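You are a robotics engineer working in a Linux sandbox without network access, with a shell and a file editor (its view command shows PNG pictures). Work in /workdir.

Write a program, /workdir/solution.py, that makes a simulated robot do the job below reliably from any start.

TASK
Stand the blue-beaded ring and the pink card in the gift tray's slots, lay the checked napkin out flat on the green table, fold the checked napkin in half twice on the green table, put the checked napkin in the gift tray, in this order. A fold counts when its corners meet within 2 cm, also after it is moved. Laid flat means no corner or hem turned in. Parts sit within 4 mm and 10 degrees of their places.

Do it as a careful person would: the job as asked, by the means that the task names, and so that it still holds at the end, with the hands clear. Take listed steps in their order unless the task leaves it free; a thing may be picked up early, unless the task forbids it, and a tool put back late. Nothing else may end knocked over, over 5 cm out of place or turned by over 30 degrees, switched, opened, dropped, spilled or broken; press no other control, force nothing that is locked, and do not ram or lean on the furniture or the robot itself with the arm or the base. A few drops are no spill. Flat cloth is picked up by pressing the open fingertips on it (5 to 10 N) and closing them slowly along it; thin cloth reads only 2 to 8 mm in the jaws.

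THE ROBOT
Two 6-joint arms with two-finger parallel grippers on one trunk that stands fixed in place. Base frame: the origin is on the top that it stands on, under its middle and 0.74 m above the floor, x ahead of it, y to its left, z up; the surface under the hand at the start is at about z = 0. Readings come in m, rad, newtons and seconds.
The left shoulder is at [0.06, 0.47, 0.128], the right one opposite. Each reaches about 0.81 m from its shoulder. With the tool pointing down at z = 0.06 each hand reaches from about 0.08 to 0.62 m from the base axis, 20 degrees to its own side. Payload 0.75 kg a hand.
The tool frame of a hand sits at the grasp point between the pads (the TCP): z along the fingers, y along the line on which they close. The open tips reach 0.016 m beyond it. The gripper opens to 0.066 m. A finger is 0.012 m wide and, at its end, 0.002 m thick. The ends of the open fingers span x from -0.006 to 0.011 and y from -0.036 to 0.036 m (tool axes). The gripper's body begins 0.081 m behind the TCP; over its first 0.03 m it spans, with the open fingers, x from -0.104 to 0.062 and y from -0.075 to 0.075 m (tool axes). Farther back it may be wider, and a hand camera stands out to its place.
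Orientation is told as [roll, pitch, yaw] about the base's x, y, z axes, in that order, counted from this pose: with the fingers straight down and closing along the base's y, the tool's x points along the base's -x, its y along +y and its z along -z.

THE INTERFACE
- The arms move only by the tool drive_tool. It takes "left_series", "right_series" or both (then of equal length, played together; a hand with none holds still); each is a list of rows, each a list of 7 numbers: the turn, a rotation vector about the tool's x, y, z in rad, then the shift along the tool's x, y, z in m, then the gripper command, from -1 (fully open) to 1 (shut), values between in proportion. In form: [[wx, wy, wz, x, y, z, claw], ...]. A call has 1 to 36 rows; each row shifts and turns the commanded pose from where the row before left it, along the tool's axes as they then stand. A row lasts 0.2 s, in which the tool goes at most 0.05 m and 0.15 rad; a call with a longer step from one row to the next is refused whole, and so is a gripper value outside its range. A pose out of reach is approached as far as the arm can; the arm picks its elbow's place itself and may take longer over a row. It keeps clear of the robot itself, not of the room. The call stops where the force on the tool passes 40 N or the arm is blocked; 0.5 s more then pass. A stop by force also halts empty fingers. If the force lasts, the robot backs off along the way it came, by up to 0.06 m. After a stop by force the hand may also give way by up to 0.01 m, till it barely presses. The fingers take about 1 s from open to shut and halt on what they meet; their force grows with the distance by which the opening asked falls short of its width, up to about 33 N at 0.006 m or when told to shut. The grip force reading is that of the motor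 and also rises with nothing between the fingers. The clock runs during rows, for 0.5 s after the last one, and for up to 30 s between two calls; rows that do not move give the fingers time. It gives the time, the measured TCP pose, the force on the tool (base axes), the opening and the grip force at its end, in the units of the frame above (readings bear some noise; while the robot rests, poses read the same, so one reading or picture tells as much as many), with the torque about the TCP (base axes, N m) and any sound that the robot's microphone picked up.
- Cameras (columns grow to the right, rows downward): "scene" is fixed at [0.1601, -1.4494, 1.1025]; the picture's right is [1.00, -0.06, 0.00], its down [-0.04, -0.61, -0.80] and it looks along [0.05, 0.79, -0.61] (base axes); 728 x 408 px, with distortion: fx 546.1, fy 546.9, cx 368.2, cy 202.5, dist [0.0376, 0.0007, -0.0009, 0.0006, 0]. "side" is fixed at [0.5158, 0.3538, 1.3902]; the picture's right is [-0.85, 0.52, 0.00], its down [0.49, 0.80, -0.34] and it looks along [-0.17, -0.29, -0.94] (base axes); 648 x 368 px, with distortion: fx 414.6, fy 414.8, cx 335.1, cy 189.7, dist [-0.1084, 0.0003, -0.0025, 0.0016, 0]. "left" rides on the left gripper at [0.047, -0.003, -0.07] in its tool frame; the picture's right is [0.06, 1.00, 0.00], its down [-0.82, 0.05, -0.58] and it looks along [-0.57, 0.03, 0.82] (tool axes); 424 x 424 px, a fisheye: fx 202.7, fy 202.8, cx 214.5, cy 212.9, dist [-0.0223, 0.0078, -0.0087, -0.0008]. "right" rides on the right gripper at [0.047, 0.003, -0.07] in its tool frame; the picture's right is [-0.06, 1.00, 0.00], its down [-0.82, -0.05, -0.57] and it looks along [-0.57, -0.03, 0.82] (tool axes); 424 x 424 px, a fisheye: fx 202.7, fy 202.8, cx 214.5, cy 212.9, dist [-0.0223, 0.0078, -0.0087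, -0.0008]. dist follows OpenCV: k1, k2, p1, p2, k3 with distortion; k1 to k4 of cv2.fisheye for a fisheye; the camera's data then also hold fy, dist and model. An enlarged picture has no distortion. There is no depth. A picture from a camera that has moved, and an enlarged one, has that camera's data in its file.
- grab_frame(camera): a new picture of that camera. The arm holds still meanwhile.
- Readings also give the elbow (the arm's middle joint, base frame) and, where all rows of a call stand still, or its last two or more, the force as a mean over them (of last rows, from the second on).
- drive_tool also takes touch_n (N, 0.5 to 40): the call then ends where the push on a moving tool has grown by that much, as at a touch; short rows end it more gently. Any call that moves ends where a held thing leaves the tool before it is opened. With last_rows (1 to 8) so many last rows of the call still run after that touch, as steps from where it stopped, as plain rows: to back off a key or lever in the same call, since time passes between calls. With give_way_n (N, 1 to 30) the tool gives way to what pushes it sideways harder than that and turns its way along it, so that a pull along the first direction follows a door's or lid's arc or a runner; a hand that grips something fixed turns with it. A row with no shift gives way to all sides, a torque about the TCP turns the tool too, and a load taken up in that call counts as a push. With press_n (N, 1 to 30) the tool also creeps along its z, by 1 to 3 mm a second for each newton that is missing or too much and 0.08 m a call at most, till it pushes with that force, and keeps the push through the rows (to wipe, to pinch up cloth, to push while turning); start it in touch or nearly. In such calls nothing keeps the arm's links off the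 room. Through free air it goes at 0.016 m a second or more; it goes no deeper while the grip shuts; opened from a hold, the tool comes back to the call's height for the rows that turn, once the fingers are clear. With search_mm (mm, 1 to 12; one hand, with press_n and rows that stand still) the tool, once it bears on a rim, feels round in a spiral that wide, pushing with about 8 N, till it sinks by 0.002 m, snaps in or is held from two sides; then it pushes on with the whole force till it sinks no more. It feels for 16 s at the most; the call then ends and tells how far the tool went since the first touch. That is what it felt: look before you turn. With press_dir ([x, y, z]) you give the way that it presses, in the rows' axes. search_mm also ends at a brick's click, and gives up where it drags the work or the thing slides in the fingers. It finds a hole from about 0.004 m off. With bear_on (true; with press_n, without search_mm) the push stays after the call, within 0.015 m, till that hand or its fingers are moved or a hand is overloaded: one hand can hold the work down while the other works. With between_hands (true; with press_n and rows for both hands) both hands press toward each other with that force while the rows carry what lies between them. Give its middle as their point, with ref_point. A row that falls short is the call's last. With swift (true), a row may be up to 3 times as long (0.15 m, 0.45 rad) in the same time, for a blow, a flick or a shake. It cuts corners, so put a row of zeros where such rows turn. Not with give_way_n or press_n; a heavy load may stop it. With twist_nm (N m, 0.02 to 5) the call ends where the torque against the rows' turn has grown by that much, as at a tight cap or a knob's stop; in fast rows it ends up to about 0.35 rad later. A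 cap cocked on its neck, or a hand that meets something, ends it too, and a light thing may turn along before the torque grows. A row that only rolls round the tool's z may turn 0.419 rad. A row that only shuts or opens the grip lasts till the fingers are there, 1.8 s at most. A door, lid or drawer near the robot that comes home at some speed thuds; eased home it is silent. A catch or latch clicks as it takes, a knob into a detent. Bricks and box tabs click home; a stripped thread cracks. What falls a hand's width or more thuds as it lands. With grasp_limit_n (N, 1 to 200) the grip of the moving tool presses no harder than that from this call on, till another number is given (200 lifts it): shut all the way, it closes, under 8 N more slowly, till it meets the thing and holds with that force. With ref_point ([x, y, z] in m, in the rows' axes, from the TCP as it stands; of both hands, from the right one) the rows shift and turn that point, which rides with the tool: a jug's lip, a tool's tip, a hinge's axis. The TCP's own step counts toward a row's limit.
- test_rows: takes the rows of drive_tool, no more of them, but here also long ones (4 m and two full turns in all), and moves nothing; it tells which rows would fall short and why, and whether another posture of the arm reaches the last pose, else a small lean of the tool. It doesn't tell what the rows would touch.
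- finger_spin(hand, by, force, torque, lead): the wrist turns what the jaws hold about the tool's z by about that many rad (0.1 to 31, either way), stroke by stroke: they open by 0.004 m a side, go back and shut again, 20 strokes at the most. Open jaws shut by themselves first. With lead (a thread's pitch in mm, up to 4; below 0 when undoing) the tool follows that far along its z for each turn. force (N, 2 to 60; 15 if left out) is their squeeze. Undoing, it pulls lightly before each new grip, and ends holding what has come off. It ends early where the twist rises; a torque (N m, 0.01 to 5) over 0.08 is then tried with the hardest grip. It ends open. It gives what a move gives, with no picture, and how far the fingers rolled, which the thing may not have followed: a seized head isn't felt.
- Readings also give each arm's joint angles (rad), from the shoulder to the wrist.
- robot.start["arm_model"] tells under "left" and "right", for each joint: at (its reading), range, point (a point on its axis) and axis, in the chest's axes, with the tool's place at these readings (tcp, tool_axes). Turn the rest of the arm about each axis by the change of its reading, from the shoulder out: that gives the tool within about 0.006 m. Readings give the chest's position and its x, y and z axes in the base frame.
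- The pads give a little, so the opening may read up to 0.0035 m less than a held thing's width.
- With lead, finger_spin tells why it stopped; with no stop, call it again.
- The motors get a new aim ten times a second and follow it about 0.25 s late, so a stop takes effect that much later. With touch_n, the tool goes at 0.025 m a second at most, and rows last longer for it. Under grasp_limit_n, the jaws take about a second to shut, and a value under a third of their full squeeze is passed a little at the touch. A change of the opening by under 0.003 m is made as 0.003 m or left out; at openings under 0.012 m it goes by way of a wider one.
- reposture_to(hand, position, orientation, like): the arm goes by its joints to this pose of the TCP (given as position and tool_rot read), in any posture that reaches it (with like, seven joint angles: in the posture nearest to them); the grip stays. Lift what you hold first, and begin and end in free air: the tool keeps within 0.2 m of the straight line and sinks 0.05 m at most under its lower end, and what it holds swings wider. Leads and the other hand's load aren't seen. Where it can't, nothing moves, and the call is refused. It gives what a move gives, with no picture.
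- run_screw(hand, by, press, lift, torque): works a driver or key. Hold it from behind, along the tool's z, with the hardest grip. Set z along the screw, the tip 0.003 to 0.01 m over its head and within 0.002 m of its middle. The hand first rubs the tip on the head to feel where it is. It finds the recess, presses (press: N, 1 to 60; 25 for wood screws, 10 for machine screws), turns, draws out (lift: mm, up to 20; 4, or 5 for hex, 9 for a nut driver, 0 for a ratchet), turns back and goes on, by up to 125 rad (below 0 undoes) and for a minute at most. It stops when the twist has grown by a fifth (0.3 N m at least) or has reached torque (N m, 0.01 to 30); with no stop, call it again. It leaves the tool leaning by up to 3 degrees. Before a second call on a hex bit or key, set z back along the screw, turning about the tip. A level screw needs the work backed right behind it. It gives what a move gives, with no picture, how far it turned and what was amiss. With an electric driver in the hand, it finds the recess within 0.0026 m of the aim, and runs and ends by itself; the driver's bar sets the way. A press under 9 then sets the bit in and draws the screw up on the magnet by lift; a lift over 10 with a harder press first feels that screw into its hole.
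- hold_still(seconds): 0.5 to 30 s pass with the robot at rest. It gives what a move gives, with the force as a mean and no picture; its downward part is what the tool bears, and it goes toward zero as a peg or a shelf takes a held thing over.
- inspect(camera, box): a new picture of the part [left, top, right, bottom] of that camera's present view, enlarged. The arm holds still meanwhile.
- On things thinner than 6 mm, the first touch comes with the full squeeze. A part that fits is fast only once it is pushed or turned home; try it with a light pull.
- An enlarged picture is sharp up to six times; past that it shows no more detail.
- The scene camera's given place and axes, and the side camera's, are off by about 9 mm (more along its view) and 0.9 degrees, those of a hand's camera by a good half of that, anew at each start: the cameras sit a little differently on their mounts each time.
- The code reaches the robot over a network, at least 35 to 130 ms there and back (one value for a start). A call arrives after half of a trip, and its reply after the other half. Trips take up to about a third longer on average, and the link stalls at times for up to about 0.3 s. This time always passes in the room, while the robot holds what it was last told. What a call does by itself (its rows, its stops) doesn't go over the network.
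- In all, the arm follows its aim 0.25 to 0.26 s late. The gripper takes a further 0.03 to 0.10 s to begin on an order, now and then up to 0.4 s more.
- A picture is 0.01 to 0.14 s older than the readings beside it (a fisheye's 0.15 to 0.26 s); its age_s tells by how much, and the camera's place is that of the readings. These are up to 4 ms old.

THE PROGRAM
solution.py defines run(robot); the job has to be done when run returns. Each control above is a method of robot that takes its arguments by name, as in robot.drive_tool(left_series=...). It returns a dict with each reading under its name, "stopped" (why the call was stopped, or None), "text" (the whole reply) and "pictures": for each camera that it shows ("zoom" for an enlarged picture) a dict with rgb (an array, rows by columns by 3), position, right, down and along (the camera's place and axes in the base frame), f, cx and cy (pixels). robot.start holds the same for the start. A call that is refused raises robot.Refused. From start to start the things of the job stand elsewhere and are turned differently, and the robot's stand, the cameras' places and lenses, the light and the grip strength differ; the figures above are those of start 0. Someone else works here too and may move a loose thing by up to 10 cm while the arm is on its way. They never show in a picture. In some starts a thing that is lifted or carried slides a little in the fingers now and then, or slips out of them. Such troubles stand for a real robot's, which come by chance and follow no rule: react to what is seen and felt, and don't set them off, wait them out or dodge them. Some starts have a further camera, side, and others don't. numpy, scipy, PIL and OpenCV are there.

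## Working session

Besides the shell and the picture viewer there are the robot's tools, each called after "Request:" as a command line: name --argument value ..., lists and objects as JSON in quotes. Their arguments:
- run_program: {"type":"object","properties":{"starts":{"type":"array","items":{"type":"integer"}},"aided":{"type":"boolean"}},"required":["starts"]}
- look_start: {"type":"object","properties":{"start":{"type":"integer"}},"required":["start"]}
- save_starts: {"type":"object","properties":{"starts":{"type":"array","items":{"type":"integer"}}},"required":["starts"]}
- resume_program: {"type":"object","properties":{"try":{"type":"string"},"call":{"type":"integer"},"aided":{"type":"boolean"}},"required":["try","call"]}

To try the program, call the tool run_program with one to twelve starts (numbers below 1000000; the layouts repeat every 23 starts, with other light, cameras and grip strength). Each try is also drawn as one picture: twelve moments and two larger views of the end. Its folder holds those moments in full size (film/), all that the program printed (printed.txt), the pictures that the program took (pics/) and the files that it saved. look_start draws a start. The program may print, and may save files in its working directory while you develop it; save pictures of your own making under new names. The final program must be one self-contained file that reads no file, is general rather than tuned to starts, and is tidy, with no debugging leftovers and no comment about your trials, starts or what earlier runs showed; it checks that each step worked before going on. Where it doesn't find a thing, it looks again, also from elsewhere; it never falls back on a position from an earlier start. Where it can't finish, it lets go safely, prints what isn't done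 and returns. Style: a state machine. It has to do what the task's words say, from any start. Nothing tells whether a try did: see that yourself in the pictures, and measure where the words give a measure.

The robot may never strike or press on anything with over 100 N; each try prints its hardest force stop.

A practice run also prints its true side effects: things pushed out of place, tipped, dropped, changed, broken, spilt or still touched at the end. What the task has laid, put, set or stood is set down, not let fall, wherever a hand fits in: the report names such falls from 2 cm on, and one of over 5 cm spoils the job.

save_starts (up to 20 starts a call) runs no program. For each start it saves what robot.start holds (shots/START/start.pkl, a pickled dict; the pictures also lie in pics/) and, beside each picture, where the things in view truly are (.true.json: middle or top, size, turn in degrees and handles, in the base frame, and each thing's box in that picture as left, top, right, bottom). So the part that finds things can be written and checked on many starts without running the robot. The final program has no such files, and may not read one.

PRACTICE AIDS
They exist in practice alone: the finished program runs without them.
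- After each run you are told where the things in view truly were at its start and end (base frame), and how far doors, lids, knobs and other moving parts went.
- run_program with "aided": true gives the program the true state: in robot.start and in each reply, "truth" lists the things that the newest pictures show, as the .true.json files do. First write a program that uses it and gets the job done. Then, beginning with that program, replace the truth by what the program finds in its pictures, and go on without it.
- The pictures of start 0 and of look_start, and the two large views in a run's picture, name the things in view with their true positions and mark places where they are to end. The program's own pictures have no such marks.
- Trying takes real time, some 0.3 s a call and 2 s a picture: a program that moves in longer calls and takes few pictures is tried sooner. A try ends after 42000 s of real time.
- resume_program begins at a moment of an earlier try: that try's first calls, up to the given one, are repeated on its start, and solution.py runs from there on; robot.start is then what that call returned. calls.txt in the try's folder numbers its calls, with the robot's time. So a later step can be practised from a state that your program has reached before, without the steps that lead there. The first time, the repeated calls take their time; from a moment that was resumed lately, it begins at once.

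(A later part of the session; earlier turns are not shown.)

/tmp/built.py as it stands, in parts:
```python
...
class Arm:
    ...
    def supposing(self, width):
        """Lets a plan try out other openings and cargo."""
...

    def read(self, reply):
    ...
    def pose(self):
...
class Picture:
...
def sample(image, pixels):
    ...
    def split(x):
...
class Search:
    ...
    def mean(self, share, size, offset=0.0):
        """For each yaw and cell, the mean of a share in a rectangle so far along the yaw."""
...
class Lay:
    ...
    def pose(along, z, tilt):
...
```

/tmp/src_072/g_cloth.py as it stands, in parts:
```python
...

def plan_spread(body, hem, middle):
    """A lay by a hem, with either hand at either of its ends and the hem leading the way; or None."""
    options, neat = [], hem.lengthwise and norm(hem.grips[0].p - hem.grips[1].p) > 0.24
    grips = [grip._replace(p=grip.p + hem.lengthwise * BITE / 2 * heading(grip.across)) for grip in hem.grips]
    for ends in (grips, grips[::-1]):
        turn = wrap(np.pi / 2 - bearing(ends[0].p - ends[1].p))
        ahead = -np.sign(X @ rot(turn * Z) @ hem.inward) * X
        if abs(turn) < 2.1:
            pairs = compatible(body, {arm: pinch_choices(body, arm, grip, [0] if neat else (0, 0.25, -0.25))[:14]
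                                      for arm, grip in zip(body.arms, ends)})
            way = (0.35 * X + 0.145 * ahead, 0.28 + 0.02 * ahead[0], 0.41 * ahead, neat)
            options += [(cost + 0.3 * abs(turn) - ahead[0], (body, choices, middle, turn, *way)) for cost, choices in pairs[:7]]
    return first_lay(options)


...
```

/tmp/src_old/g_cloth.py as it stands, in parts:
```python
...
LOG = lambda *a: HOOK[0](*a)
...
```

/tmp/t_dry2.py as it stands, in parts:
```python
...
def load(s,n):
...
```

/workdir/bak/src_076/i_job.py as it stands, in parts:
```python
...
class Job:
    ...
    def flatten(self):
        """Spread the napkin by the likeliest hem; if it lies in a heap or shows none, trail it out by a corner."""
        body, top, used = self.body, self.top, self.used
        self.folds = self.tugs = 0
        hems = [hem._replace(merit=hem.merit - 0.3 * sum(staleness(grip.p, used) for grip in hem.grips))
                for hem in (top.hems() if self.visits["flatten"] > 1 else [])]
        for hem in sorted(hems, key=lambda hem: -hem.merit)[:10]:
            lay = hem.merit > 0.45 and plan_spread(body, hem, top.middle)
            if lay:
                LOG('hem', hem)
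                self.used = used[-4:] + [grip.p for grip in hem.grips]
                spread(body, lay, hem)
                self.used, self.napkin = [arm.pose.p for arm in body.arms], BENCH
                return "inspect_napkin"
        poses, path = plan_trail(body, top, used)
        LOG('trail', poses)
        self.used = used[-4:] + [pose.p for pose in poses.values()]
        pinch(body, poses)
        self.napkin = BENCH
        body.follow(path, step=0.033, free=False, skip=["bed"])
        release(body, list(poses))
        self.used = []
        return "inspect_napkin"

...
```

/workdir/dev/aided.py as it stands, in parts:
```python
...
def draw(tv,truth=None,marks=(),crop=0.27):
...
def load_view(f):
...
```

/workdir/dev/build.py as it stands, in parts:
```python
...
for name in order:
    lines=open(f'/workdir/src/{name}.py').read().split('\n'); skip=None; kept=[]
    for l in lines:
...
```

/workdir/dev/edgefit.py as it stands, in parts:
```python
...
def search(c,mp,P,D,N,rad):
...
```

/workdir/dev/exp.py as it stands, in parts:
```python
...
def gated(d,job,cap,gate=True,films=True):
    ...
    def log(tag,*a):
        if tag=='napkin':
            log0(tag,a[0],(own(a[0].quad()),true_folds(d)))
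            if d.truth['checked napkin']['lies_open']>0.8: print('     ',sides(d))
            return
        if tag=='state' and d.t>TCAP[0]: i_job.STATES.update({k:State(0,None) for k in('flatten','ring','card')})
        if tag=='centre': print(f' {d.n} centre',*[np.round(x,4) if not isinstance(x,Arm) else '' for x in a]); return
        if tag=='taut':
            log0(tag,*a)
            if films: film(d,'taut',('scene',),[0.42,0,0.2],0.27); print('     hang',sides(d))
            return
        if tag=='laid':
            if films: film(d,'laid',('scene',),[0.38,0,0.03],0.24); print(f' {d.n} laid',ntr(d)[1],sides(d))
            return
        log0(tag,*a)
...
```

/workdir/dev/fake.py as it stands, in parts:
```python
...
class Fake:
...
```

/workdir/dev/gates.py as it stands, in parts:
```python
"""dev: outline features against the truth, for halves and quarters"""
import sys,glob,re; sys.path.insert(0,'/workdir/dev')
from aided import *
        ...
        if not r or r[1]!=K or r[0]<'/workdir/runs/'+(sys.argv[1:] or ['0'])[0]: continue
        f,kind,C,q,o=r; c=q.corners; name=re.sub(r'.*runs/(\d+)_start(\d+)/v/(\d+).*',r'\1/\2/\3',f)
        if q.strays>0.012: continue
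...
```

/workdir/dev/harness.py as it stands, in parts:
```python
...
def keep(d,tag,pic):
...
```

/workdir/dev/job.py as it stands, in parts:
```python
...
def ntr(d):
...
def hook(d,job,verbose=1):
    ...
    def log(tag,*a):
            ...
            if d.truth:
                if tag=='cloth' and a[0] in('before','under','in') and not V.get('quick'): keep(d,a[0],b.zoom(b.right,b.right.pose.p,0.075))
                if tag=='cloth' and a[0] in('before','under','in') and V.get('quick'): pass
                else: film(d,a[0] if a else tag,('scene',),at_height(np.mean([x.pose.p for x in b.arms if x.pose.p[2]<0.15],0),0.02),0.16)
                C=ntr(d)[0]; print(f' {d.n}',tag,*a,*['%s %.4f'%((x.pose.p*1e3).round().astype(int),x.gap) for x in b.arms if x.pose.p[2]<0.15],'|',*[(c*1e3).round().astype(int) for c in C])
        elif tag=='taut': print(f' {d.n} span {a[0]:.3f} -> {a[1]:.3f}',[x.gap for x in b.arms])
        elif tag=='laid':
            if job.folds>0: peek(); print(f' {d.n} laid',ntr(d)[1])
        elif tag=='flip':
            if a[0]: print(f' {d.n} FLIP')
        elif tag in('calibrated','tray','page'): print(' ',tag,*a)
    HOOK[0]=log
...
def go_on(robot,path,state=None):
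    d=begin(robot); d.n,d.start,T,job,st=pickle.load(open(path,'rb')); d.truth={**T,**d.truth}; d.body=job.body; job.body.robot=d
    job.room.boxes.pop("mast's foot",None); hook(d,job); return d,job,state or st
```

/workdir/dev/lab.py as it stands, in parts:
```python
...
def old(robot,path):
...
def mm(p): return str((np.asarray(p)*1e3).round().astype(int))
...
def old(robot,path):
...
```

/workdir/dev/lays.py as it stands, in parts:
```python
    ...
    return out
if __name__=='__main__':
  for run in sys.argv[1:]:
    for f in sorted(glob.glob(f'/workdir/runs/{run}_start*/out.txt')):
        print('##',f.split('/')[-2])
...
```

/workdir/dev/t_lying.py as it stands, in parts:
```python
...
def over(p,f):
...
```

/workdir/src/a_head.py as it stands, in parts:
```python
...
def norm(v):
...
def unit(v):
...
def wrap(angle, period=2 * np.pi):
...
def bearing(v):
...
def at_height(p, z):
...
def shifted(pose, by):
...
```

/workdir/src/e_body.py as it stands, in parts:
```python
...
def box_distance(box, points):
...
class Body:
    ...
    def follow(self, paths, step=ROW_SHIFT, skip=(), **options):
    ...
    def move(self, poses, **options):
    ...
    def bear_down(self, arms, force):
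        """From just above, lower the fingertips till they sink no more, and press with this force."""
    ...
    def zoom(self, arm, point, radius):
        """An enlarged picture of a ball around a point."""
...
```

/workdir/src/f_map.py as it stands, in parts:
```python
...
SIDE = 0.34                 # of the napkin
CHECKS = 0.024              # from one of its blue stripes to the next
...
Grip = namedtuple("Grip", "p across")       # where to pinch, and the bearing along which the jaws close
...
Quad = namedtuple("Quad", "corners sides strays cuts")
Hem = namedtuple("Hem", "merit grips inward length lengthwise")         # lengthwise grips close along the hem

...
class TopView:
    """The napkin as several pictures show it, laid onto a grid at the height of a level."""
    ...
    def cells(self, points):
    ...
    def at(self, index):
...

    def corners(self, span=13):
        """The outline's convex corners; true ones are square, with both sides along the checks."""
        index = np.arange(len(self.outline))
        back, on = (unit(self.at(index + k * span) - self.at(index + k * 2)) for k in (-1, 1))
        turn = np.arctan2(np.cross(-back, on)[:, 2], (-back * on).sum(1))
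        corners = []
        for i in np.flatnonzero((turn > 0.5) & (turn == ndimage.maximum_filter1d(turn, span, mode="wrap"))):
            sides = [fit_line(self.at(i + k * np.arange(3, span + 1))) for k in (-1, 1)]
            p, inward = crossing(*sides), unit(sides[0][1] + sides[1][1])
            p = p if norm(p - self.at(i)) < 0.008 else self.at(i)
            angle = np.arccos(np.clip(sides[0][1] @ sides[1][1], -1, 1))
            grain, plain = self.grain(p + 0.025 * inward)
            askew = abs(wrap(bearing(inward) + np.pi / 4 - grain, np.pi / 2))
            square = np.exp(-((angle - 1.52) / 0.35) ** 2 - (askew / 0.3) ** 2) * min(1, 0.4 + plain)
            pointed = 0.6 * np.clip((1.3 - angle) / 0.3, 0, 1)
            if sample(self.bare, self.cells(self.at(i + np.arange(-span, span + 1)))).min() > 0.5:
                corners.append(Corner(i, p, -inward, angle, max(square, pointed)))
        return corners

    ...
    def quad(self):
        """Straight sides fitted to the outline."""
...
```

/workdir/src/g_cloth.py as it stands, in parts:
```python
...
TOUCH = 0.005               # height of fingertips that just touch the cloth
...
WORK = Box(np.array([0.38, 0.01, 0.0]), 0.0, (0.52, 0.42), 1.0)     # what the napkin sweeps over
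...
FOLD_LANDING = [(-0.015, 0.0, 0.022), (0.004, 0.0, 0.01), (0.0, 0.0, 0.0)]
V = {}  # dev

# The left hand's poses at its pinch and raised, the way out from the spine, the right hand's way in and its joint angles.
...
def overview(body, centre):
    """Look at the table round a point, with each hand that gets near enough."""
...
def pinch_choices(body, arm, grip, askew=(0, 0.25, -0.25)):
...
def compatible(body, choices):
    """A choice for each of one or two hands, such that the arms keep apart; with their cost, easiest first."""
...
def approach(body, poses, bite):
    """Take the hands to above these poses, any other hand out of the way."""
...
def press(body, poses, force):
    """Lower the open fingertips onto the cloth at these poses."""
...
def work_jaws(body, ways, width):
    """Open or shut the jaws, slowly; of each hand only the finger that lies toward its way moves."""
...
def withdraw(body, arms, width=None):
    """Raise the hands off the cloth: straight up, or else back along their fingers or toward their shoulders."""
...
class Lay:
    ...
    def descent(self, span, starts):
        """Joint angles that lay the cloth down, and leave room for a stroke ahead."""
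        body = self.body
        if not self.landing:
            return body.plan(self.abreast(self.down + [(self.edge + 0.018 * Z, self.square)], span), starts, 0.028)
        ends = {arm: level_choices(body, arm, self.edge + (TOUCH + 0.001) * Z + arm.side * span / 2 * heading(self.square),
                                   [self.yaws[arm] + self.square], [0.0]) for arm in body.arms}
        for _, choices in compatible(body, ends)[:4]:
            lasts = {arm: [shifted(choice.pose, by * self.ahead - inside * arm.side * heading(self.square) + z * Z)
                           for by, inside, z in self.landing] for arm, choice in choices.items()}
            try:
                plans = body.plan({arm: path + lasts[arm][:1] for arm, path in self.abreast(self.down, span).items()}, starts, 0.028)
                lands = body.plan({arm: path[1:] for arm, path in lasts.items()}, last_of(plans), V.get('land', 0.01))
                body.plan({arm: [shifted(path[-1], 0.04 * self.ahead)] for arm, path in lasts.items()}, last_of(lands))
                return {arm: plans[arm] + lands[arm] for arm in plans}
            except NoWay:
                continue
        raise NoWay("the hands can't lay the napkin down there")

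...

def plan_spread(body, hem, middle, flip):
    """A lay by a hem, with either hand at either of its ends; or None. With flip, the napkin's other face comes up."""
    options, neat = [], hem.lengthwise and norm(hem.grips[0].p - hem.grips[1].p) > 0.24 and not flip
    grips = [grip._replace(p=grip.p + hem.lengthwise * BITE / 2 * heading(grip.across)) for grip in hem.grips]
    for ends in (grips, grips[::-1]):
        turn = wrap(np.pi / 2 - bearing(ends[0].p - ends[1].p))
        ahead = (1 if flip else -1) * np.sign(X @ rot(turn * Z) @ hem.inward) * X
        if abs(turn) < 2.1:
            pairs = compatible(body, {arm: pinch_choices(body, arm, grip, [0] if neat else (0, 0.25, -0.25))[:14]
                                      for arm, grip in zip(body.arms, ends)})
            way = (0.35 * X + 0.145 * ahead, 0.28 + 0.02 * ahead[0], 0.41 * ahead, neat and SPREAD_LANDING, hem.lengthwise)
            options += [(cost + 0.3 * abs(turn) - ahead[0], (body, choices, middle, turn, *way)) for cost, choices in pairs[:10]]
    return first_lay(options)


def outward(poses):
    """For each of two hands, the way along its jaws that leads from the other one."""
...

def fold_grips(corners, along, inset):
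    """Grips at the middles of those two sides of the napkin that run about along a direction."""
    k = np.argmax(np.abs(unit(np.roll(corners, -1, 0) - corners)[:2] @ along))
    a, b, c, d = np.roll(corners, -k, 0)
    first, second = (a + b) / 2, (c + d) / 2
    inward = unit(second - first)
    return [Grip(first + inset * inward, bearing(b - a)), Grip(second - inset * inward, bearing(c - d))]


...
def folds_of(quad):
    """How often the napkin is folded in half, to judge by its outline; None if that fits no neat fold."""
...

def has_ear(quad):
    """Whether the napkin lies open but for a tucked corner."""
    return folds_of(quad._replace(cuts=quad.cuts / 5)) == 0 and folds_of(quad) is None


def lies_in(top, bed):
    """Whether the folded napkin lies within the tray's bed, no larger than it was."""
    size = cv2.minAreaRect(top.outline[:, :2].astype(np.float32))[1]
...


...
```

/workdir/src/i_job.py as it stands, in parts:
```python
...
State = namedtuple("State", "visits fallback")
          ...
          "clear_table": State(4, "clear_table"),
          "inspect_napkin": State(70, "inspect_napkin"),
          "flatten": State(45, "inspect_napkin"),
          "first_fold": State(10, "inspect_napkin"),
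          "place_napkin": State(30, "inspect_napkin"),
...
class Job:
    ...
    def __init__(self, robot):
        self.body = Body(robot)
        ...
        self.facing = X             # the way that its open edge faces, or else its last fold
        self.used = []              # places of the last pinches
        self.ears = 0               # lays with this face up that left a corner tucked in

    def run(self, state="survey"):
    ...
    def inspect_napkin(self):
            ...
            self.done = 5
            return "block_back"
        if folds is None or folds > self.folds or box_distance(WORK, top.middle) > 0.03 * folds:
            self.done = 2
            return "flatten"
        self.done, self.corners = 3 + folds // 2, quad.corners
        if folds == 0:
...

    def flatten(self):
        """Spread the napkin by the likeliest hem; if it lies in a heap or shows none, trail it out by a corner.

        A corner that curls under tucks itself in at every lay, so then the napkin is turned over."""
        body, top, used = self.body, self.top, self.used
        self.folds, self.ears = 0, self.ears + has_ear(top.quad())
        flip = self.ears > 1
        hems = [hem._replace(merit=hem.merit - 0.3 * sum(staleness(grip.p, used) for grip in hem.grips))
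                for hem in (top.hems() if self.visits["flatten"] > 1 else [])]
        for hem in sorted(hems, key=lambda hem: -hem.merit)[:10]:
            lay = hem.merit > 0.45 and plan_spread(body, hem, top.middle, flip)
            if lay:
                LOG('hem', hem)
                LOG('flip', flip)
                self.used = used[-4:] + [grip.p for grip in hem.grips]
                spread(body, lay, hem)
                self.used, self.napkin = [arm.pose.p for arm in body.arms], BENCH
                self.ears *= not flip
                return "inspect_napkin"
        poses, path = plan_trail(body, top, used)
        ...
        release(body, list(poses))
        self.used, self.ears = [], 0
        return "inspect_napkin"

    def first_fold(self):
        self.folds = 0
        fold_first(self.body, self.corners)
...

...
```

View /workdir/pics/m.png

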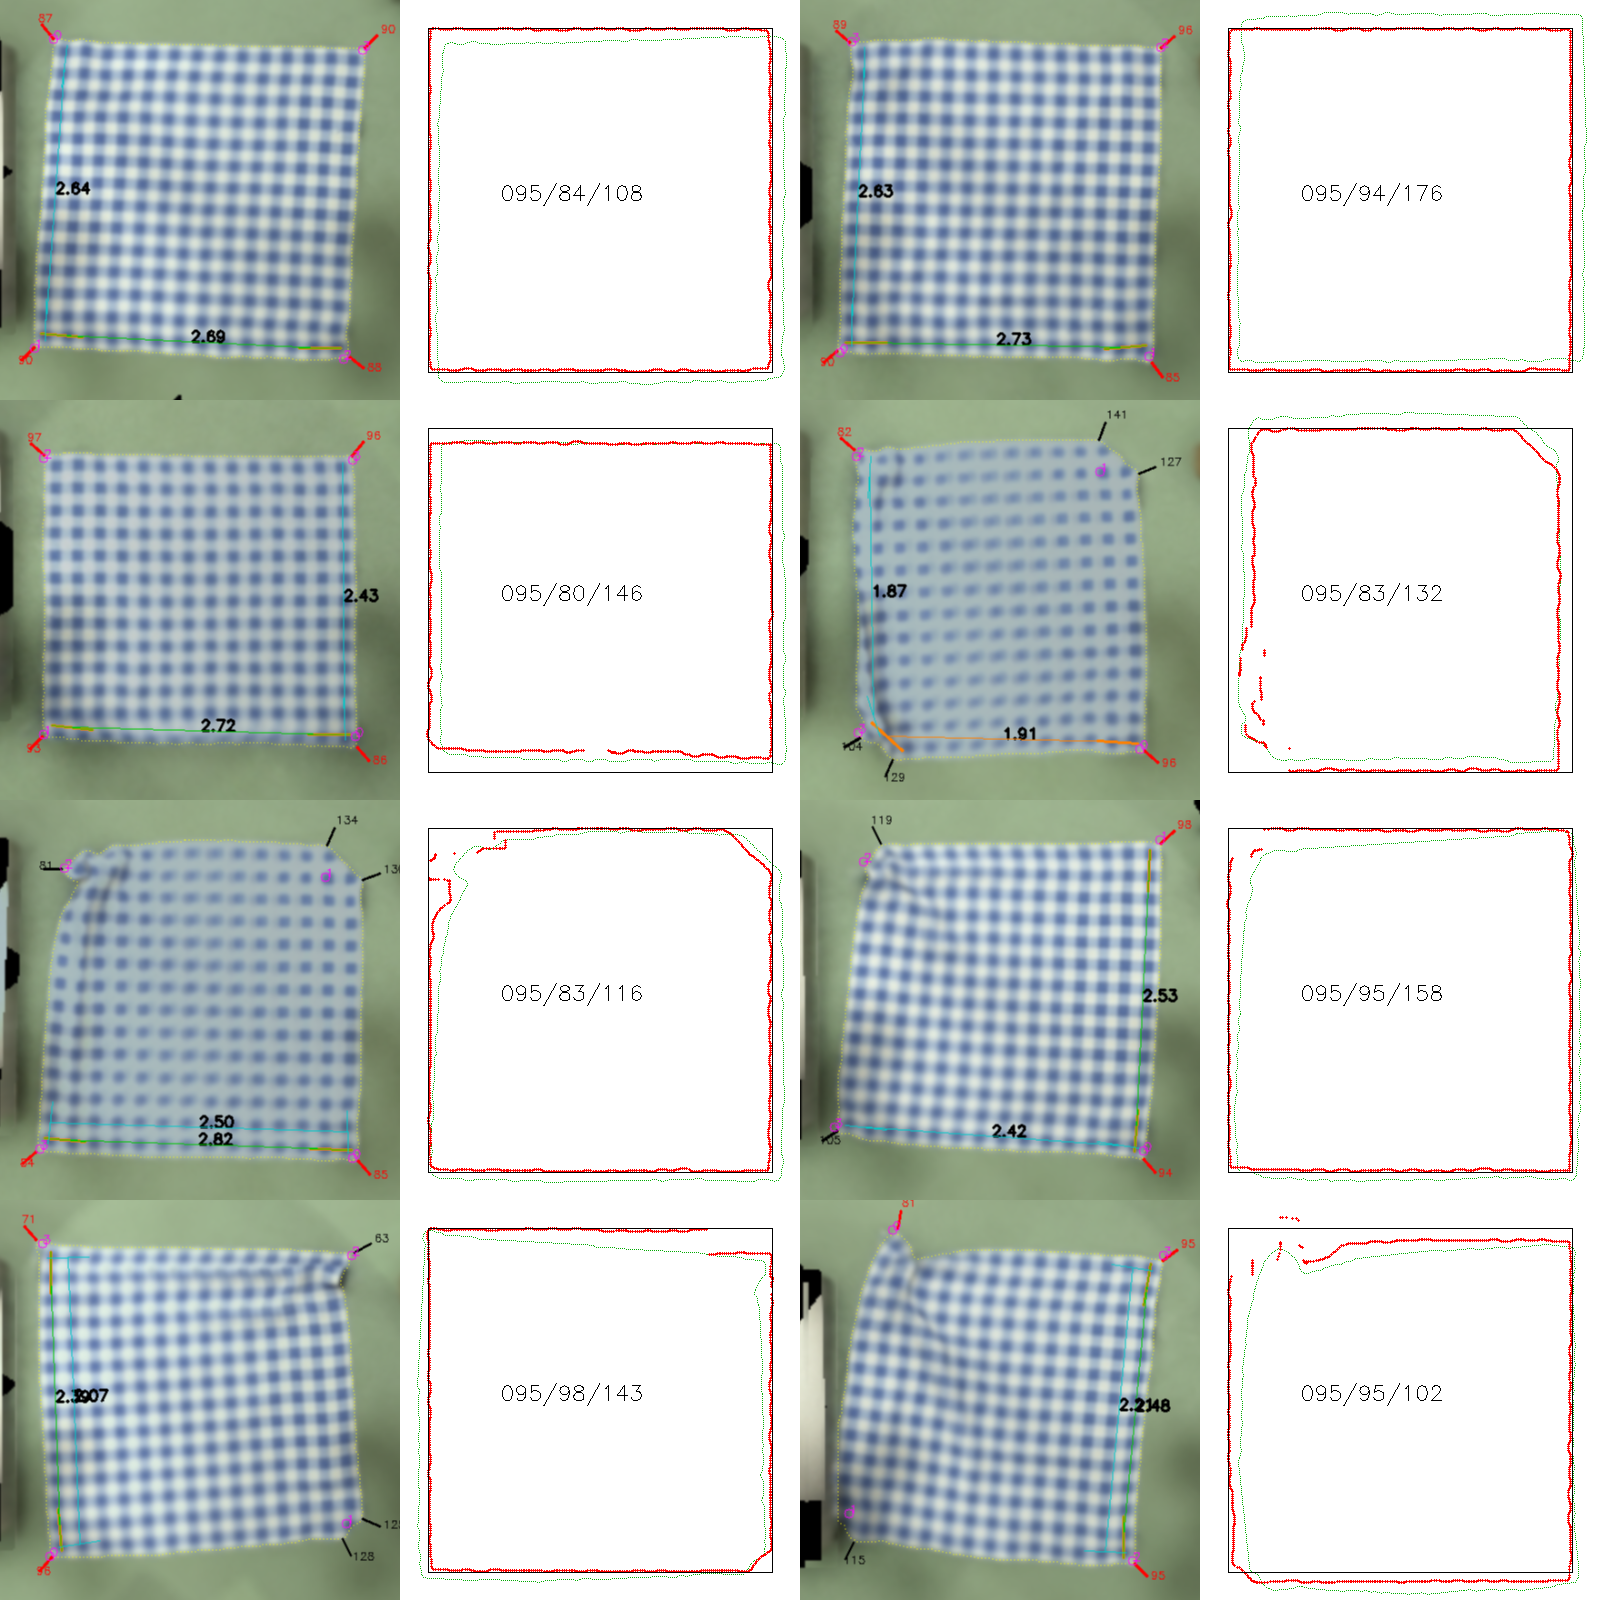

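```bash
cd /workdir; python - <<'EOF'
s=open('src/f_map.py').read()
s=s.replace('''Hem = namedtuple(''','''Flaw = namedtuple("Flaw", "size p outward tucked")                      # so much cloth is missing there, or slack
Hem = namedtuple(''')
s=s.replace('''    def corners(self, span=13):''','''    def flaws(self):
        """Where the napkin is turned in or slack, worst first; none if it is far from open."""
        axes, chart = self.chart(self.outline)
        chart = ndimage.median_filter(chart, (7, 1), mode="wrap")
        middles = CHECKS * np.arange(-2.5, 3)
        short = SIDE / 2 - np.abs(chart[..., None] - middles)
        chart -= middles[((np.abs(short) < 0.003).sum(0) - (short < -0.006).sum(0)).argmax(1)]
        hem = np.abs(wrap(SIDE / 2 - np.abs(chart).max(1), CHECKS)) < 0.0035
        flaws = []
        for mark in itertools.product((-1, -0.7, 0, 0.7, 1), repeat=2):
            way, mark = np.trunc(mark), SIDE / 2 * np.array(mark)
            if way.any():
                i, j = (norm(chart - end).argmin() for end in (mark, mark - SIDE * way))
                missing = norm(mark - chart[i]) - 0.004 * way.all()
                slack = norm(chart[i] - chart[j]) - norm(self.outline[i] - self.outline[j])
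                if missing > 0.003:
                    tucked = hem[norm(self.outline - self.outline[i]) < max(0.6 * missing, 0.006)].mean() < 0.6
                    flaws.append(Flaw(missing, self.outline[i], unit(mark - chart[i]) @ axes, tucked))
                else:
                    flaws.append(Flaw(0.5 * slack, self.outline[i], unit(way) @ axes, False))
        flaws.sort(key=lambda flaw: -flaw.size)
        self.hemmed = hem.mean()  # dev
        return flaws if hem.mean() > 0.55 and flaws[0].size < 0.065 and self.area > 0.8 * SIDE ** 2 else []

    def corners(self, span=13):''')
open('src/f_map.py','w').write(s)
EOF
cat > dev/flaws.py <<'EOF'
import sys,glob,re; sys.path[:0]=['/workdir/dev','/workdir/src']
from lab import *
from multiprocessing import Pool
def one(f):
    try:
        b,P,C=pickle.load(open(f,'rb'))
        if C is None or np.sort(norm(C[:,None]-C),1)[:,1].min()<0.2: return
        b,pics,C=load_view(f); b.room.boxes.pop("mast's foot",None); top=TopView(pics,b.room); F=top.flaws(); q=top.quad()
        name=re.sub(r'.*runs/(\d+)_start(\d+)/v/(\d+).*',r'\1/\2/\3',f); out=open(f.split('/v/')[0]+'/out.txt').read()
        m=re.search(r'\n %d NAP.*open (\S+) top (\d+)'%int(name.split('/')[2]),out)
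        im=draw(top,C,crop=0.23); mid=(top.outline.min(0)+top.outline.max(0))/2; u=lambda p:tuple(((p-mid)[1::-1]*1000+230).astype(int).tolist())
        for k,x in enumerate(F[:4]):
            if x.size>0.003: cv2.arrowedLine(im,u(x.p-0.04*x.outward),u(x.p+x.size*x.outward),(0,0,255) if x.tucked else (255,0,0),3 if k==0 else 1)
        cv2.putText(im,name,(130,230),0,0.8,(0,0,0),2); os.makedirs('/tmp/fl',exist_ok=True); cv2.imwrite('/tmp/fl/'+name.replace('/','_')+'.png',im)
        return '%-11s open %s top %2s gate %4s area %.3f hem %.2f '%(name,*(m.groups() if m else '??'),folds_of(q),top.area,top.hemmed)+' '.join('%.0f%s'%(x.size*1e3,'T'*int(x.tucked)) for x in F[:5])
    except Exception as e: return f+repr(e)
if __name__=='__main__':
    fs=sorted(sum((glob.glob(f'/workdir/runs/{r}*/v/*_top.pkl') for r in sys.argv[1:]),[]))
    with Pool(2) as p:
        for r in p.map(one,fs):
            if r: print(r)
EOF
rm -rf /tmp/fl; time python dev/flaws.py 095 090
```

```text
090/70/239  open 0.84 top 34 gate None area 0.100 hem 0.88 62T 57T 51 35T 21
090/70/262  open 0.99 top  9 gate    0 area 0.118 hem 1.00 3 3 0 0 -0
090/70/414  open 0.99 top 11 gate None area 0.118 hem 0.98 11T -0 -0 -0 -0
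090/70/437  open 0.98 top  9 gate None area 0.118 hem 0.99 13T -1 -1 -1 -1
090/70/455  open 0.95 top 15 gate None area 0.113 hem 0.98 13T 12 12 8 4
090/70/474  open 0.83 top 31 gate None area 0.099 hem 0.91 57T 56 51 49 48
090/70/499  open 0.96 top 20 gate None area 0.115 hem 0.96 27T 12T 3T 3 2
090/70/521  open 1.00 top 15 gate    0 area 0.119 hem 1.00 -1 -1 -1 -1 -1
090/71/227  open 0.94 top 29 gate None area 0.114 hem 0.89 21T 20 18T 13T 3
090/71/252  open 0.94 top 17 gate None area 0.113 hem 0.98 36T 24 6 6 3
090/71/277  open 0.95 top 18 gate None area 0.115 hem 0.94 33T 25 0 0 0
090/71/300  open 0.94 top 23 gate None area 0.113 hem 0.97 30 11T 8 8 3
090/71/319  open 0.88 top 31 gate None area 0.108 hem 0.79 33T 31T 27T 27T 23T
090/71/344  open 0.96 top 16 gate None area 0.115 hem 0.95 33T 20T 1 1 1
090/71/366  open 0.95 top 24 gate None area 0.114 hem 0.98 36T 7 7 3 2
090/71/392  open 0.98 top 18 gate None area 0.118 hem 1.00 19 1 1 -0 -0
090/71/416  open 0.98 top  9 gate None area 0.117 hem 1.00 2 2 2 2 1
090/71/435  open 0.82 top 30 gate None area 0.099 hem 0.84 55T 54T 51 47 45
090/71/460  open 0.99 top  7 gate    0 area 0.120 hem 1.00 -1 -1 -1 -1 -1
090/71/538  open 0.97 top 18 gate None area 0.118 hem 0.97 22 8T 2 2 2
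090/72/208  open 0.89 top 36 gate None area 0.106 hem 0.88 34T 30 28 19 14
090/72/232  open 0.97 top 25 gate None area 0.115 hem 0.95 33T 22T 2 2 1
090/72/256  open 0.98 top  5 gate None area 0.119 hem 0.99 12T -0 -0 -1 -1
090/72/279  open 1.00 top  6 gate None area 0.120 hem 0.98 12T -0 -0 -1 -1
090/72/298  open 0.88 top 34 gate None area 0.104 hem 0.90 47T 45 44 44T 38T
090/72/316  open 0.93 top 15 gate None area 0.112 hem 0.97 23 23 20T 7T 5
090/72/341  open 1.00 top 12 gate None area 0.120 hem 0.99 7T -1 -1 -1 -1
090/72/365  open 0.98 top 16 gate None area 0.118 hem 0.95 21T 6T 1 1 -0
090/72/390  open 0.99 top 10 gate    0 area 0.120 hem 1.00 -1 -1 -1 -1 -1
090/73/214  open 0.83 top 29 gate None area 0.099 hem 0.90 
090/73/236  open 0.91 top 29 gate None area 0.110 hem 0.89 41 40T 22T 17T 7
090/73/259  open 0.99 top 11 gate    0 area 0.119 hem 1.00 -0 -0 -1 -1 -1
090/73/412  open 0.92 top 28 gate None area 0.109 hem 0.95 46T 30 17 8 8
090/73/437  open 1.00 top 10 gate None area 0.119 hem 1.00 3 -1 -1 -1 -1
090/73/456  open 0.96 top 13 gate None area 0.115 hem 0.99 8 8 4 4 4
090/73/480  open 0.86 top 27 gate None area 0.103 hem 0.73 44T 41T 40T 36T 24
090/73/505  open 0.85 top 28 gate None area 0.104 hem 0.76 44T 37T 34T 25 24
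090/73/532  open 0.86 top 18 gate None area 0.105 hem 0.72 44T 39T 36T 34T 32T
090/74/258  open 0.77 top 28 gate None area 0.093 hem 0.82 
090/74/283  open 0.92 top 27 gate None area 0.110 hem 0.96 44T 28T 13 8T 4
090/74/306  open 0.99 top 12 gate None area 0.117 hem 0.98 12T 6T 2 2 0
090/74/332  open 1.00 top 10 gate None area 0.119 hem 0.99 12T -0 -0 -1 -2
090/74/351  open 0.83 top 25 gate None area 0.098 hem 0.79 57T 57T 52T 48 47
090/74/375  open 0.98 top 12 gate    0 area 0.117 hem 0.99 6T 1 1 1 1
090/75/225  open 0.95 top 27 gate None area 0.114 hem 0.94 31T 27T 4 4 4T
090/75/251  open 0.99 top 11 gate None area 0.118 hem 0.98 11T 5T 1 1 -0
090/75/273  open 0.98 top 12 gate None area 0.119 hem 0.96 25T -1 -1 -2 -2
090/75/291  open 0.88 top 26 gate None area 0.104 hem 0.77 58T 44T 43T 32T 21T
090/75/316  open 0.99 top 11 gate None area 0.118 hem 0.98 14T 5 0 0 -1
090/75/339  open 1.00 top 18 gate None area 0.119 hem 0.98 17 4 2 2 -1
090/75/357  open 0.82 top 30 gate None area 0.099 hem 0.80 56T 55T 51T 48T 47
090/75/381  open 0.98 top 12 gate    0 area 0.120 hem 0.99 5T 4T -1 -1 -1
090/76/205  open 0.71 top 33 gate None area 0.085 hem 0.72 
090/76/248  open 0.94 top 27 gate None area 0.113 hem 0.96 32 20T 7 4 4
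090/76/274  open 0.93 top 33 gate None area 0.111 hem 0.90 12T 7 7 5 5
090/76/295  open 0.99 top  9 gate None area 0.118 hem 0.99 12T 0 -0 -0 -1
090/76/318  open 0.95 top 21 gate None area 0.115 hem 0.94 32 23 4 2 2
090/76/341  open 0.99 top 11 gate None area 0.118 hem 0.99 12T -0 -0 -1 -1
090/76/359  open 0.84 top 28 gate None area 0.101 hem 0.80 50 47 44T 39 37T
090/76/388  open 0.99 top 11 gate None area 0.118 hem 0.97 3 3 1 1 -1
090/76/409  open 0.97 top 26 gate None area 0.114 hem 0.96 30 24 6 2 2
090/76/434  open 0.99 top 13 gate None area 0.119 hem 0.99 9T 0 0 -1 -1
090/76/456  open 0.98 top 19 gate None area 0.116 hem 0.96 28T 9T 6 3 0
090/76/475  open 0.83 top 33 gate None area 0.100 hem 0.77 56T 54T 51T 48T 48
090/76/497  open 1.00 top  8 gate None area 0.120 hem 0.99 12T -1 -1 -2 -2
090/76/522  open 1.00 top  7 gate None area 0.119 hem 0.97 13T 12T -0 -0 -0
090/77/355  open 0.91 top 32 gate None area 0.107 hem 0.90 35T 23 19 17T 8
090/77/380  open 0.93 top 20 gate None area 0.108 hem 0.83 36T 29T 27T 6T 3
090/77/398  open 0.89 top 19 gate None area 0.105 hem 0.84 36T 32T 24 9 7
090/77/423  open 0.84 top 35 gate None area 0.100 hem 0.74 41 38 37T 33T 23
090/77/446  open 0.92 top 18 gate None area 0.109 hem 0.82 35T 30T 20T 11T 4
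090/77/477  open 0.92 top 18 gate None area 0.109 hem 0.86 51T 45T 20T 9T 2
090/77/503  open 0.88 top 23 gate None area 0.104 hem 0.85 42T 40 25 14 14
090/77/522  open 0.88 top 28 gate None area 0.104 hem 0.78 32T 31T 28T 25T 19
090/78/192  open 0.87 top 32 gate None area 0.104 hem 0.75 38T 36T 34T 33 31T
090/78/215  open 0.98 top  7 gate    0 area 0.118 hem 1.00 0 0 0 0 -0
090/78/363  open 0.90 top 24 gate None area 0.107 hem 0.89 19 18 17T 16T 16T
090/78/385  open 0.97 top  9 gate None area 0.113 hem 0.96 7T 5 5T 4 4
090/78/410  open 0.98 top 12 gate None area 0.115 hem 0.99 12T 4 4 3 3
090/78/428  open 0.82 top 25 gate None area 0.099 hem 0.77 48 47T 40 40T 39T
090/78/447  open 0.77 top 23 gate None area 0.092 hem 0.75 
090/78/466  open 0.81 top 26 gate None area 0.096 hem 0.88 57T 54T 48 48 47T
090/78/490  open 0.80 top 17 gate None area 0.095 hem 0.93 
090/78/513  open 0.98 top 12 gate    0 area 0.116 hem 1.00 4T 4 2 2 2
090/79/208  open 0.86 top 35 gate None area 0.102 hem 0.78 59T 30T 29T 28T 28
090/79/232  open 0.96 top 27 gate None area 0.112 hem 0.92 33 21 17T 12 4
090/79/253  open 0.99 top 23 gate None area 0.114 hem 0.94 32 17T 16T 6 3
090/79/281  open 1.00 top 12 gate None area 0.117 hem 0.95 27T 9T 1 1 0
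090/79/304  open 0.98 top 10 gate None area 0.116 hem 0.97 17T 3 3 3 2
090/79/323  open 0.83 top 24 gate None area 0.099 hem 0.74 53T 47T 45T 40T 37
090/79/345  open 0.98 top 17 gate None area 0.117 hem 0.98 11T 8T 2 2 2
090/79/368  open 0.91 top 32 gate None area 0.106 hem 0.95 47 23 20T 5T 4
090/79/394  open 0.98 top 16 gate None area 0.115 hem 0.98 14T 6T 4 4 1
090/79/413  open 0.85 top 34 gate None area 0.102 hem 0.85 56T 45 45T 44T 39T
090/79/436  open 0.99 top 14 gate None area 0.117 hem 0.98 8T 7T 3 3 1
090/79/461  open 0.98 top 13 gate None area 0.117 hem 0.99 7T 3 3 0 0
090/79/482  open 1.00 top 13 gate None area 0.118 hem 0.99 8T -0 -0 -0 -0
090/79/501  open 0.82 top 24 gate None area 0.097 hem 0.75 54T 54T 49 42T 32T
090/79/524  open 0.99 top  9 gate None area 0.116 hem 0.99 12T 2 2 2 2
090/80/194  open 0.70 top 33 gate None area 0.083 hem 0.82 
090/80/222  open 0.90 top 20 gate None area 0.107 hem 0.84 34T 34T 32T 7 7
090/80/241  open 0.96 top 16 gate None area 0.115 hem 0.96 42T 20T 2 2 2
090/80/262  open 0.88 top 20 gate None area 0.105 hem 0.77 50T 35T 35T 28T 22
090/80/281  open 0.86 top 26 gate None area 0.101 hem 0.71 47T 42T 35T 35T 32T
090/80/306  open 0.78 top 32 gate None area 0.093 hem 0.61 44T 36 34T 33T 32T
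090/80/333  open 0.89 top 18 gate None area 0.107 hem 0.81 36T 34T 23 21T 19T
090/80/357  open 0.97 top 19 gate None area 0.118 hem 0.99 7T 2 2 1 -0
090/80/381  open 0.98 top 15 gate    0 area 0.118 hem 1.00 1 1 1 1 -1
090/80/479  open 0.98 top 19 gate None area 0.117 hem 0.99 7T 3 3 1 1
090/80/499  open 0.84 top 28 gate None area 0.100 hem 0.77 57T 57T 52T 51T 47
090/80/522  open 0.98 top 15 gate None area 0.118 hem 0.98 8T 2 2 -1 -1
090/80/548  open 1.00 top  9 gate    0 area 0.120 hem 1.00 0 0 -0 -0 -2
090/81/299  open 0.86 top 30 gate None area 0.102 hem 0.77 36T 33T 31T 31 24
090/81/328  open 0.97 top 31 gate None area 0.114 hem 0.97 24 23 20 8T 2
090/81/350  open 0.95 top 29 gate None area 0.111 hem 0.99 15T 11 11 9 6
090/81/376  open 0.96 top 29 gate None area 0.115 hem 0.98 24 23 23 21T 20T
090/81/399  open 0.95 top 30 gate None area 0.112 hem 0.99 30 28T 23 23 23
090/81/422  open 0.92 top 31 gate None area 0.109 hem 0.94 56T 37T 23 23 15T
090/81/445  open 0.93 top 29 gate None area 0.109 hem 0.93 26T 24T 24 23 23
090/81/472  open 0.92 top 29 gate None area 0.110 hem 0.97 28T 23 23 23 23
090/81/496  open 0.94 top 28 gate None area 0.110 hem 0.99 28 23T 23 23 22
095/80/129  open 0.91 top 24 gate None area 0.107 hem 0.90 33T 31 25 23 6
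095/80/146  open 0.90 top 33 gate None area 0.109 hem 0.77 33T 33T 32T 26T 21
095/80/166  open 0.92 top 13 gate None area 0.109 hem 0.98 22 22 21 18T 10
095/83/095  open 0.85 top 31 gate None area 0.105 hem 0.83 60T 38 31T 31 27T
095/83/116  open 0.95 top 31 gate None area 0.117 hem 0.89 27T 21T 14T 8 8
095/83/132  open 0.88 top 22 gate None area 0.107 hem 0.75 41T 35T 34T 31T 27T
095/83/153  open 0.87 top 28 gate None area 0.108 hem 0.80 59 47 34T 23T 20T
095/84/089  open 0.90 top 32 gate None area 0.108 hem 0.83 36T 34T 31T 10 6
095/84/108  open 0.99 top  7 gate    0 area 0.118 hem 1.00 3 3 2 2 0
095/94/117  open 0.92 top 25 gate None area 0.111 hem 0.91 48T 30T 19T 9T 5
095/94/134  open 0.87 top 34 gate None area 0.106 hem 0.76 41T 37 34T 32 19
095/94/155  open 0.99 top 23 gate None area 0.119 hem 1.00 3 3 0 0 -1
095/94/176  open 1.00 top 13 gate    0 area 0.120 hem 1.00 0 0 0 0 -2
095/95/081  open 0.92 top 33 gate None area 0.109 hem 0.92 29T 12T 12T 8 8
095/95/102  open 0.93 top 22 gate None area 0.111 hem 0.93 26T 12 12 11T 5
095/95/121  open 0.97 top 18 gate None area 0.116 hem 0.96 28 12T 2 2 1
095/95/139  open 0.95 top 19 gate None area 0.114 hem 0.97 27 12T 6 6 4
095/95/158  open 0.96 top 23 gate None area 0.114 hem 0.99 24 9 9 7 7
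095/98/066  open 0.84 top 26 gate None area 0.101 hem 0.82 
095/98/083  open 0.86 top 32 gate None area 0.103 hem 0.73 37T 32T 29T 29T 20T
095/98/103  open 0.93 top 25 gate None area 0.111 hem 0.98 28T 16 16 6 6
095/98/123  open 0.99 top  8 gate None area 0.117 hem 0.99 12T 2 2 1 1
095/98/143  open 0.96 top 17 gate None area 0.114 hem 0.98 19 13 12T 11 5
095/98/162  open 0.96 top 20 gate None area 0.114 hem 0.96 30 13T 13T 6 6
real	3m54.675s
user	7m26.192s
sys	0m7.893s
```

```bash
cd /workdir; python - <<'EOF'
s=open('src/g_cloth.py').read()
s=s.replace('''V = {}  # dev
''','''# How a pinched tuck is lifted, and drawn inward till it trails: how far the hand has come, how high, and its lean.
UNTUCKING = [(0.0, 0.035, 0.6), (0.01, 0.025, 0.6), (0.025, 0.014, 0.4), (0.035, TOUCH + 0.001, 0.0)]
V = {}  # dev
''')
s=s.replace('''def fold_grips(corners, along, inset):''','''def plan_mend(body, top, flaw):
    """The hand that is to work on a flaw, its path from the pinch or the start of its stroke on, and the other hand's pose."""
    out, aside = flaw.outward, np.cross(Z, flaw.outward)
    inset, bite = V.get('inset', 0.013), V.get('bite', 0.036)
    for shift in sorted(np.arange(-0.024, 0.025, 0.004), key=abs):
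        line = at_height(flaw.p + shift * aside, TOUCH) - np.arange(inset, 0.5, 0.002)[:, None] * out
        depth = sample(top.depth, top.cells(line))
        if depth[:20].min() > 0.6 * inset and depth[-1] < 0.008 < depth[60]:
            break
    else:
        return None
    start, pin = line[0] - bite * out, line[np.flatnonzero(depth > 0.008)[-1]] + 0.025 * out
    way = V.get('way', UNTUCKING) if flaw.tucked else []
    for arm in sorted(body.arms, key=lambda arm: norm(start - arm.shoulder) + norm(pin - body.other(arm).shoulder)):
        other = body.other(arm)
        choices = {arm: pinch_choices(body, arm, Grip(start, bearing(out)), [0])[:10],
                   other: pinch_choices(body, other, Grip(pin, bearing(out)), (0, 0.5, -0.5))[:10]}
        for (_, chosen), beyond in itertools.product(compatible(body, choices)[:10], (0.015, -0.005)):
            R = chosen[arm].pose.R
            path = [Pose(at_height(start - by * out, z), rot(-lean * aside) @ R) for by, z, lean in [(0, TOUCH, 0), *way]]
            path.append(Pose(line[0] + (inset + flaw.size + beyond) * out, R))
            try:
                with arm.supposing(bite), other.supposing(bite):
                    body.plan({arm: path, other: [chosen[other].pose] * len(path)}, {a: c.q for a, c in chosen.items()})
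                return arm, path, chosen[other].pose
            except NoWay:
                continue
    return None


def mend(body, flaw, arm, path, pin):
    """Stroke the napkin out over a flaw while the other hand holds it down; a tuck is first lifted and drawn open."""
    bite = V.get('bite', 0.036) if flaw.tucked else 0.025
    starts = {arm: shifted(path[0], flaw.tucked * bite / 2 * flaw.outward), body.other(arm): pin}
    approach(body, starts, bite)
    press(body, starts, 4)
    if flaw.tucked:
        work_jaws(body, {arm: flaw.outward}, 0.0)
        LOG('mend', 'shut', arm, flaw)
        arm.push = np.zeros(3)
        body.follow({arm: path[1:-1]}, step=0.008, rest=1, free=False)
        LOG('mend', 'landed', arm, flaw)
        body.bear_down([arm], 3)
        work_jaws(body, {arm: flaw.outward}, 0.025)
    arm.push = -V.get('iron', 2.5) * Z
    body.move({arm: Pose(at_height(path[-1].p, arm.aim.p[2]), path[-1].R)}, step=0.012, free=False)
    LOG('mend', 'stroked', arm, flaw)
    withdraw(body, body.arms)


def fold_grips(corners, along, inset):''')
open('src/g_cloth.py','w').write(s)
s=open('src/i_job.py').read()
s=s.replace('''          "first_fold": State(10''','''          "mend_napkin": State(60, "inspect_napkin"),
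          "first_fold": State(10''').replace('"inspect_napkin": State(70,','"inspect_napkin": State(130,')
s=s.replace('''        self.ears = 0               # lays with this face up that left a corner tucked in
''','''        self.flaws = []             # of the napkin, when it lies nearly open
        self.mended = []            # the flaws that were worked on since the last lay
''')
s=s.replace('''        if folds is None or folds > self.folds or box_distance(WORK, top.middle) > 0.03 * folds:
            self.done = 2
            return "flatten"
''','''        self.flaws = top.flaws()
        LOG('flaws', self.flaws)
        if self.flaws:
            folds = None if self.flaws[0].size > 0.005 else 0
        if folds is None or folds > self.folds or box_distance(WORK, top.middle) > 0.03 * folds:
            self.done = 2
            return "mend_napkin" if self.flaws and folds is None and len(self.mended) < 9 else "flatten"
''')
s=s.replace('''out by a corner.

        A corner that curls under tucks itself in at every lay, so then the napkin is turned over."""
        body, top, used = self.body, self.top, self.used
        self.folds, self.ears = 0, self.ears + has_ear(top.quad())
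        flip = self.ears > 1
''','''out by a corner."""
        body, top, used = self.body, self.top, self.used
        self.folds, self.mended = 0, []
''').replace("plan_spread(body, hem, top.middle, flip)","plan_spread(body, hem, top.middle)").replace("                LOG('flip', flip)\n","").replace("                self.ears *= not flip\n","").replace("self.used, self.ears = [], 0","self.used = []")
s=s.replace('''    def first_fold(self):
''','''    def mend_napkin(self):
        """Work on the worst flaw that the hands can get at. Where one kind of cure has failed, the other is tried."""
        for flaw in self.flaws:
            tried = [old.tucked for old in self.mended if norm(old.p - flaw.p) < 0.05]
            if tried[-1:] == [flaw.tucked] and flaw.size > 0.008:
                flaw = flaw._replace(tucked=not flaw.tucked)
            plan = flaw.size > 0.0035 and len(tried) < 4 and plan_mend(self.body, self.top, flaw)
            if plan:
                LOG('flaw', flaw, plan)
                self.mended.append(flaw)
                mend(self.body, flaw, *plan)
                return "inspect_napkin"
        return "flatten"

    def first_fold(self):
''')
open('src/i_job.py','w').write(s)
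s=open('src/g_cloth.py').read()
s=s.replace('''def plan_spread(body, hem, middle, flip):
    """A lay by a hem, with either hand at either of its ends; or None. With flip, the napkin's other face comes up."""
    options, neat = [], hem.lengthwise and norm(hem.grips[0].p - hem.grips[1].p) > 0.24 and not flip
''','''def plan_spread(body, hem, middle):
    """A lay by a hem, with either hand at either of its ends; or None."""
    options, neat = [], hem.lengthwise and norm(hem.grips[0].p - hem.grips[1].p) > 0.24
''').replace("ahead = (1 if flip else -1) * np.sign(","ahead = -np.sign(")
a=s.index('def has_ear'); s=s[:a]+s[s.index('def lies_in'):]
s=s.replace("V.get('land', 0.01)","0.01")
open('src/g_cloth.py','w').write(s)
s=open('dev/job.py').read()
s=s.replace('''        elif tag=='flip':
            if a[0]: print(f' {d.n} FLIP')
''','''        elif tag=='flaws':
            if a[0]: print('     flaws',' '.join('%.0f%s@%d,%d'%(x.size*1e3,'T'*int(x.tucked),*(x.p[:2]*1e3)) for x in a[0][:5]))
        elif tag=='flaw':
            x,(arm,path,pin)=a; print(f' {d.n} MEND {arm.name} %.0f%s@%d,%d'%(x.size*1e3,'T'*int(x.tucked),*(x.p[:2]*1e3)),'n',x.outward[:2].round(1),'pin',(pin.p[:2]*1e3).round().astype(int))
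            if 'tv' in last: cv2.imwrite(last['f'],draw(last['tv'],last['C'],[path[0].p,path[-1].p,pin.p]))
        elif tag=='mend':
            if V.get('watch'):
                arm,x=a[1:]; keep(d,a[0],b.zoom(arm,at_height(arm.pose.p+0.01*x.outward,0.003),0.06)); C=ntr(d)[0]; c=C[np.argmin(norm(C-x.p))]-x.p; p=arm.pose.p-x.p
                print('  ',d.n,a[0],'tip s%.0f z%.0f gap %.1f | corner s%.0f t%.0f z%.0f'%tuple(1e3*v for v in(p@x.outward,arm.pose.p[2],arm.gap,c@x.outward,c@np.cross(Z,x.outward),c[2]+x.p[2])),arm.force.round())
''').replace('''job.room.boxes.pop("mast's foot",None); hook(d,job)''','''job.room.boxes.pop("mast's foot",None); job.__dict__.setdefault('mended',[]); hook(d,job)''')
open('dev/job.py','w').write(s)
s=open('dev/exp.py').read()
s=s.replace("for k in('flatten','ring','card')","for k in('flatten','mend_napkin','ring','card')")
open('dev/exp.py','w').write(s)
EOF
cat > /tmp/t_mend.py <<'EOF'
import sys; sys.path[:0]=['/workdir/dev','/workdir/src']
from lab import *
from fake import Fake
for f in sys.argv[1:]:
    r,s,c=f.split('/'); b,pics,C=load_view(f'/workdir/runs/{r}_start{s}/v/{c}_top.pkl'); b.room.boxes.pop("mast's foot",None); top=TopView(pics,b.room)
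    R=Fake(int(s)%23); R.body=b; b.robot=R
    for x in top.flaws()[:4]:
        t=time.time(); p=plan_mend(b,top,x); t=time.time()-t; t0=R.t; s='%s %.0f%s@%d,%d'%(f,x.size*1e3,'T'*int(x.tucked),*(x.p[:2]*1e3))
        if p:
            overview(b,top.middle); t0=R.t
            try: mend(b,x,*p); print(s,p[0].name,mm(p[1][0].p),mm(p[1][-1].p),mm(p[2].p),'cpu %.1f t %.0f'%(t,R.t-t0))
            except Trouble as e: print(s,'TROUBLE',e)
        else: print(s,'NONE cpu %.1f'%t)
EOF
python /tmp/t_mend.py 095/98/123 095/83/132 095/80/146 095/98/143 095/95/102 095/84/089 090/76/522
```

```text
095/98/123 12T@184,148 left [219 113   5] [166 167   5] [ 475 -149    5] cpu 0.2 t 18
095/98/123 2@228,-177 NONE cpu 0.9
095/98/123 2@225,159 left [226 111   5] [225 177   5] [ 228 -144    5] cpu 0.2 t 12
095/98/123 1@469,-173 NONE cpu 0.7
095/83/132 41T@517,-142 right [ 479 -112    5] [ 561 -178    5] [216  99   5] cpu 0.2 t 19
095/83/132 35T@238,-149 NONE cpu 0.4
095/83/132 34T@381,-147 NONE cpu 0.9
095/83/132 31T@207,-148 NONE cpu 1.4
095/80/146 33T@520,1 right [475  19   5] [547  -9   5] [236 108   5] cpu 0.3 t 18
095/80/146 33T@516,-108 right [ 468 -102    5] [ 544 -112    5] [235 -72   5] cpu 0.2 t 18
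095/80/146 32T@512,-156 right [ 465 -143    5] [ 558 -169    5] [233 -78   5] cpu 0.2 t 18
095/80/146 26T@522,123 left [474 125   5] [544 123   5] [237 132   5] cpu 0.6 t 18
095/98/143 19@171,162 left [221 148   5] [138 146   5] [452 151   5] cpu 0.3 t 13
095/98/143 13@167,103 left [176  55   5] [175 131   5] [ 178 -142    5] cpu 0.2 t 12
095/98/143 12T@472,168 left [437 135   5] [492 187   5] [191 -95   5] cpu 0.2 t 18
095/98/143 11@486,129 left [438 127   5] [512 131   5] [203 115   5] cpu 0.6 t 12
095/95/102 26T@150,-152 right [ 187 -119    5] [ 120 -180    5] [427 103   5] cpu 0.2 t 18
095/95/102 12@179,-165 right [ 185 -117    5] [ 177 -193    5] [210 119   5] cpu 0.2 t 12
095/95/102 12@217,150 left [212 102   5] [220 177   5] [ 187 -134    5] cpu 0.2 t 12
095/95/102 11T@458,-196 NONE cpu 1.2
095/84/089 36T@514,-109 right [ 466 -101    5] [ 545 -114    5] [238 -63   5] cpu 0.2 t 18
095/84/089 34T@508,9 left [460   2   5] [537  14   5] [236 -33   5] cpu 0.2 t 17
095/84/089 31T@516,-160 right [ 469 -149    5] [ 561 -172    5] [241 -92   5] cpu 0.3 t 18
095/84/089 10@530,133 NONE cpu 0.0
090/76/522 13T@190,162 left [227 129   5] [170 180   5] [ 495 -110    5] cpu 0.2 t 18
090/76/522 12T@513,-161 right [ 490 -118    5] [ 517 -168    5] [349 141   5] cpu 0.3 t 19
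090/76/522 -0@179,-167 right [ 215 -133    5] [ 169 -178    5] [496 144   5] cpu 0.2 t 11
090/76/522 -0@520,167 left [486 133   5] [531 177   5] [ 206 -143    5] cpu 0.3 t 11
```

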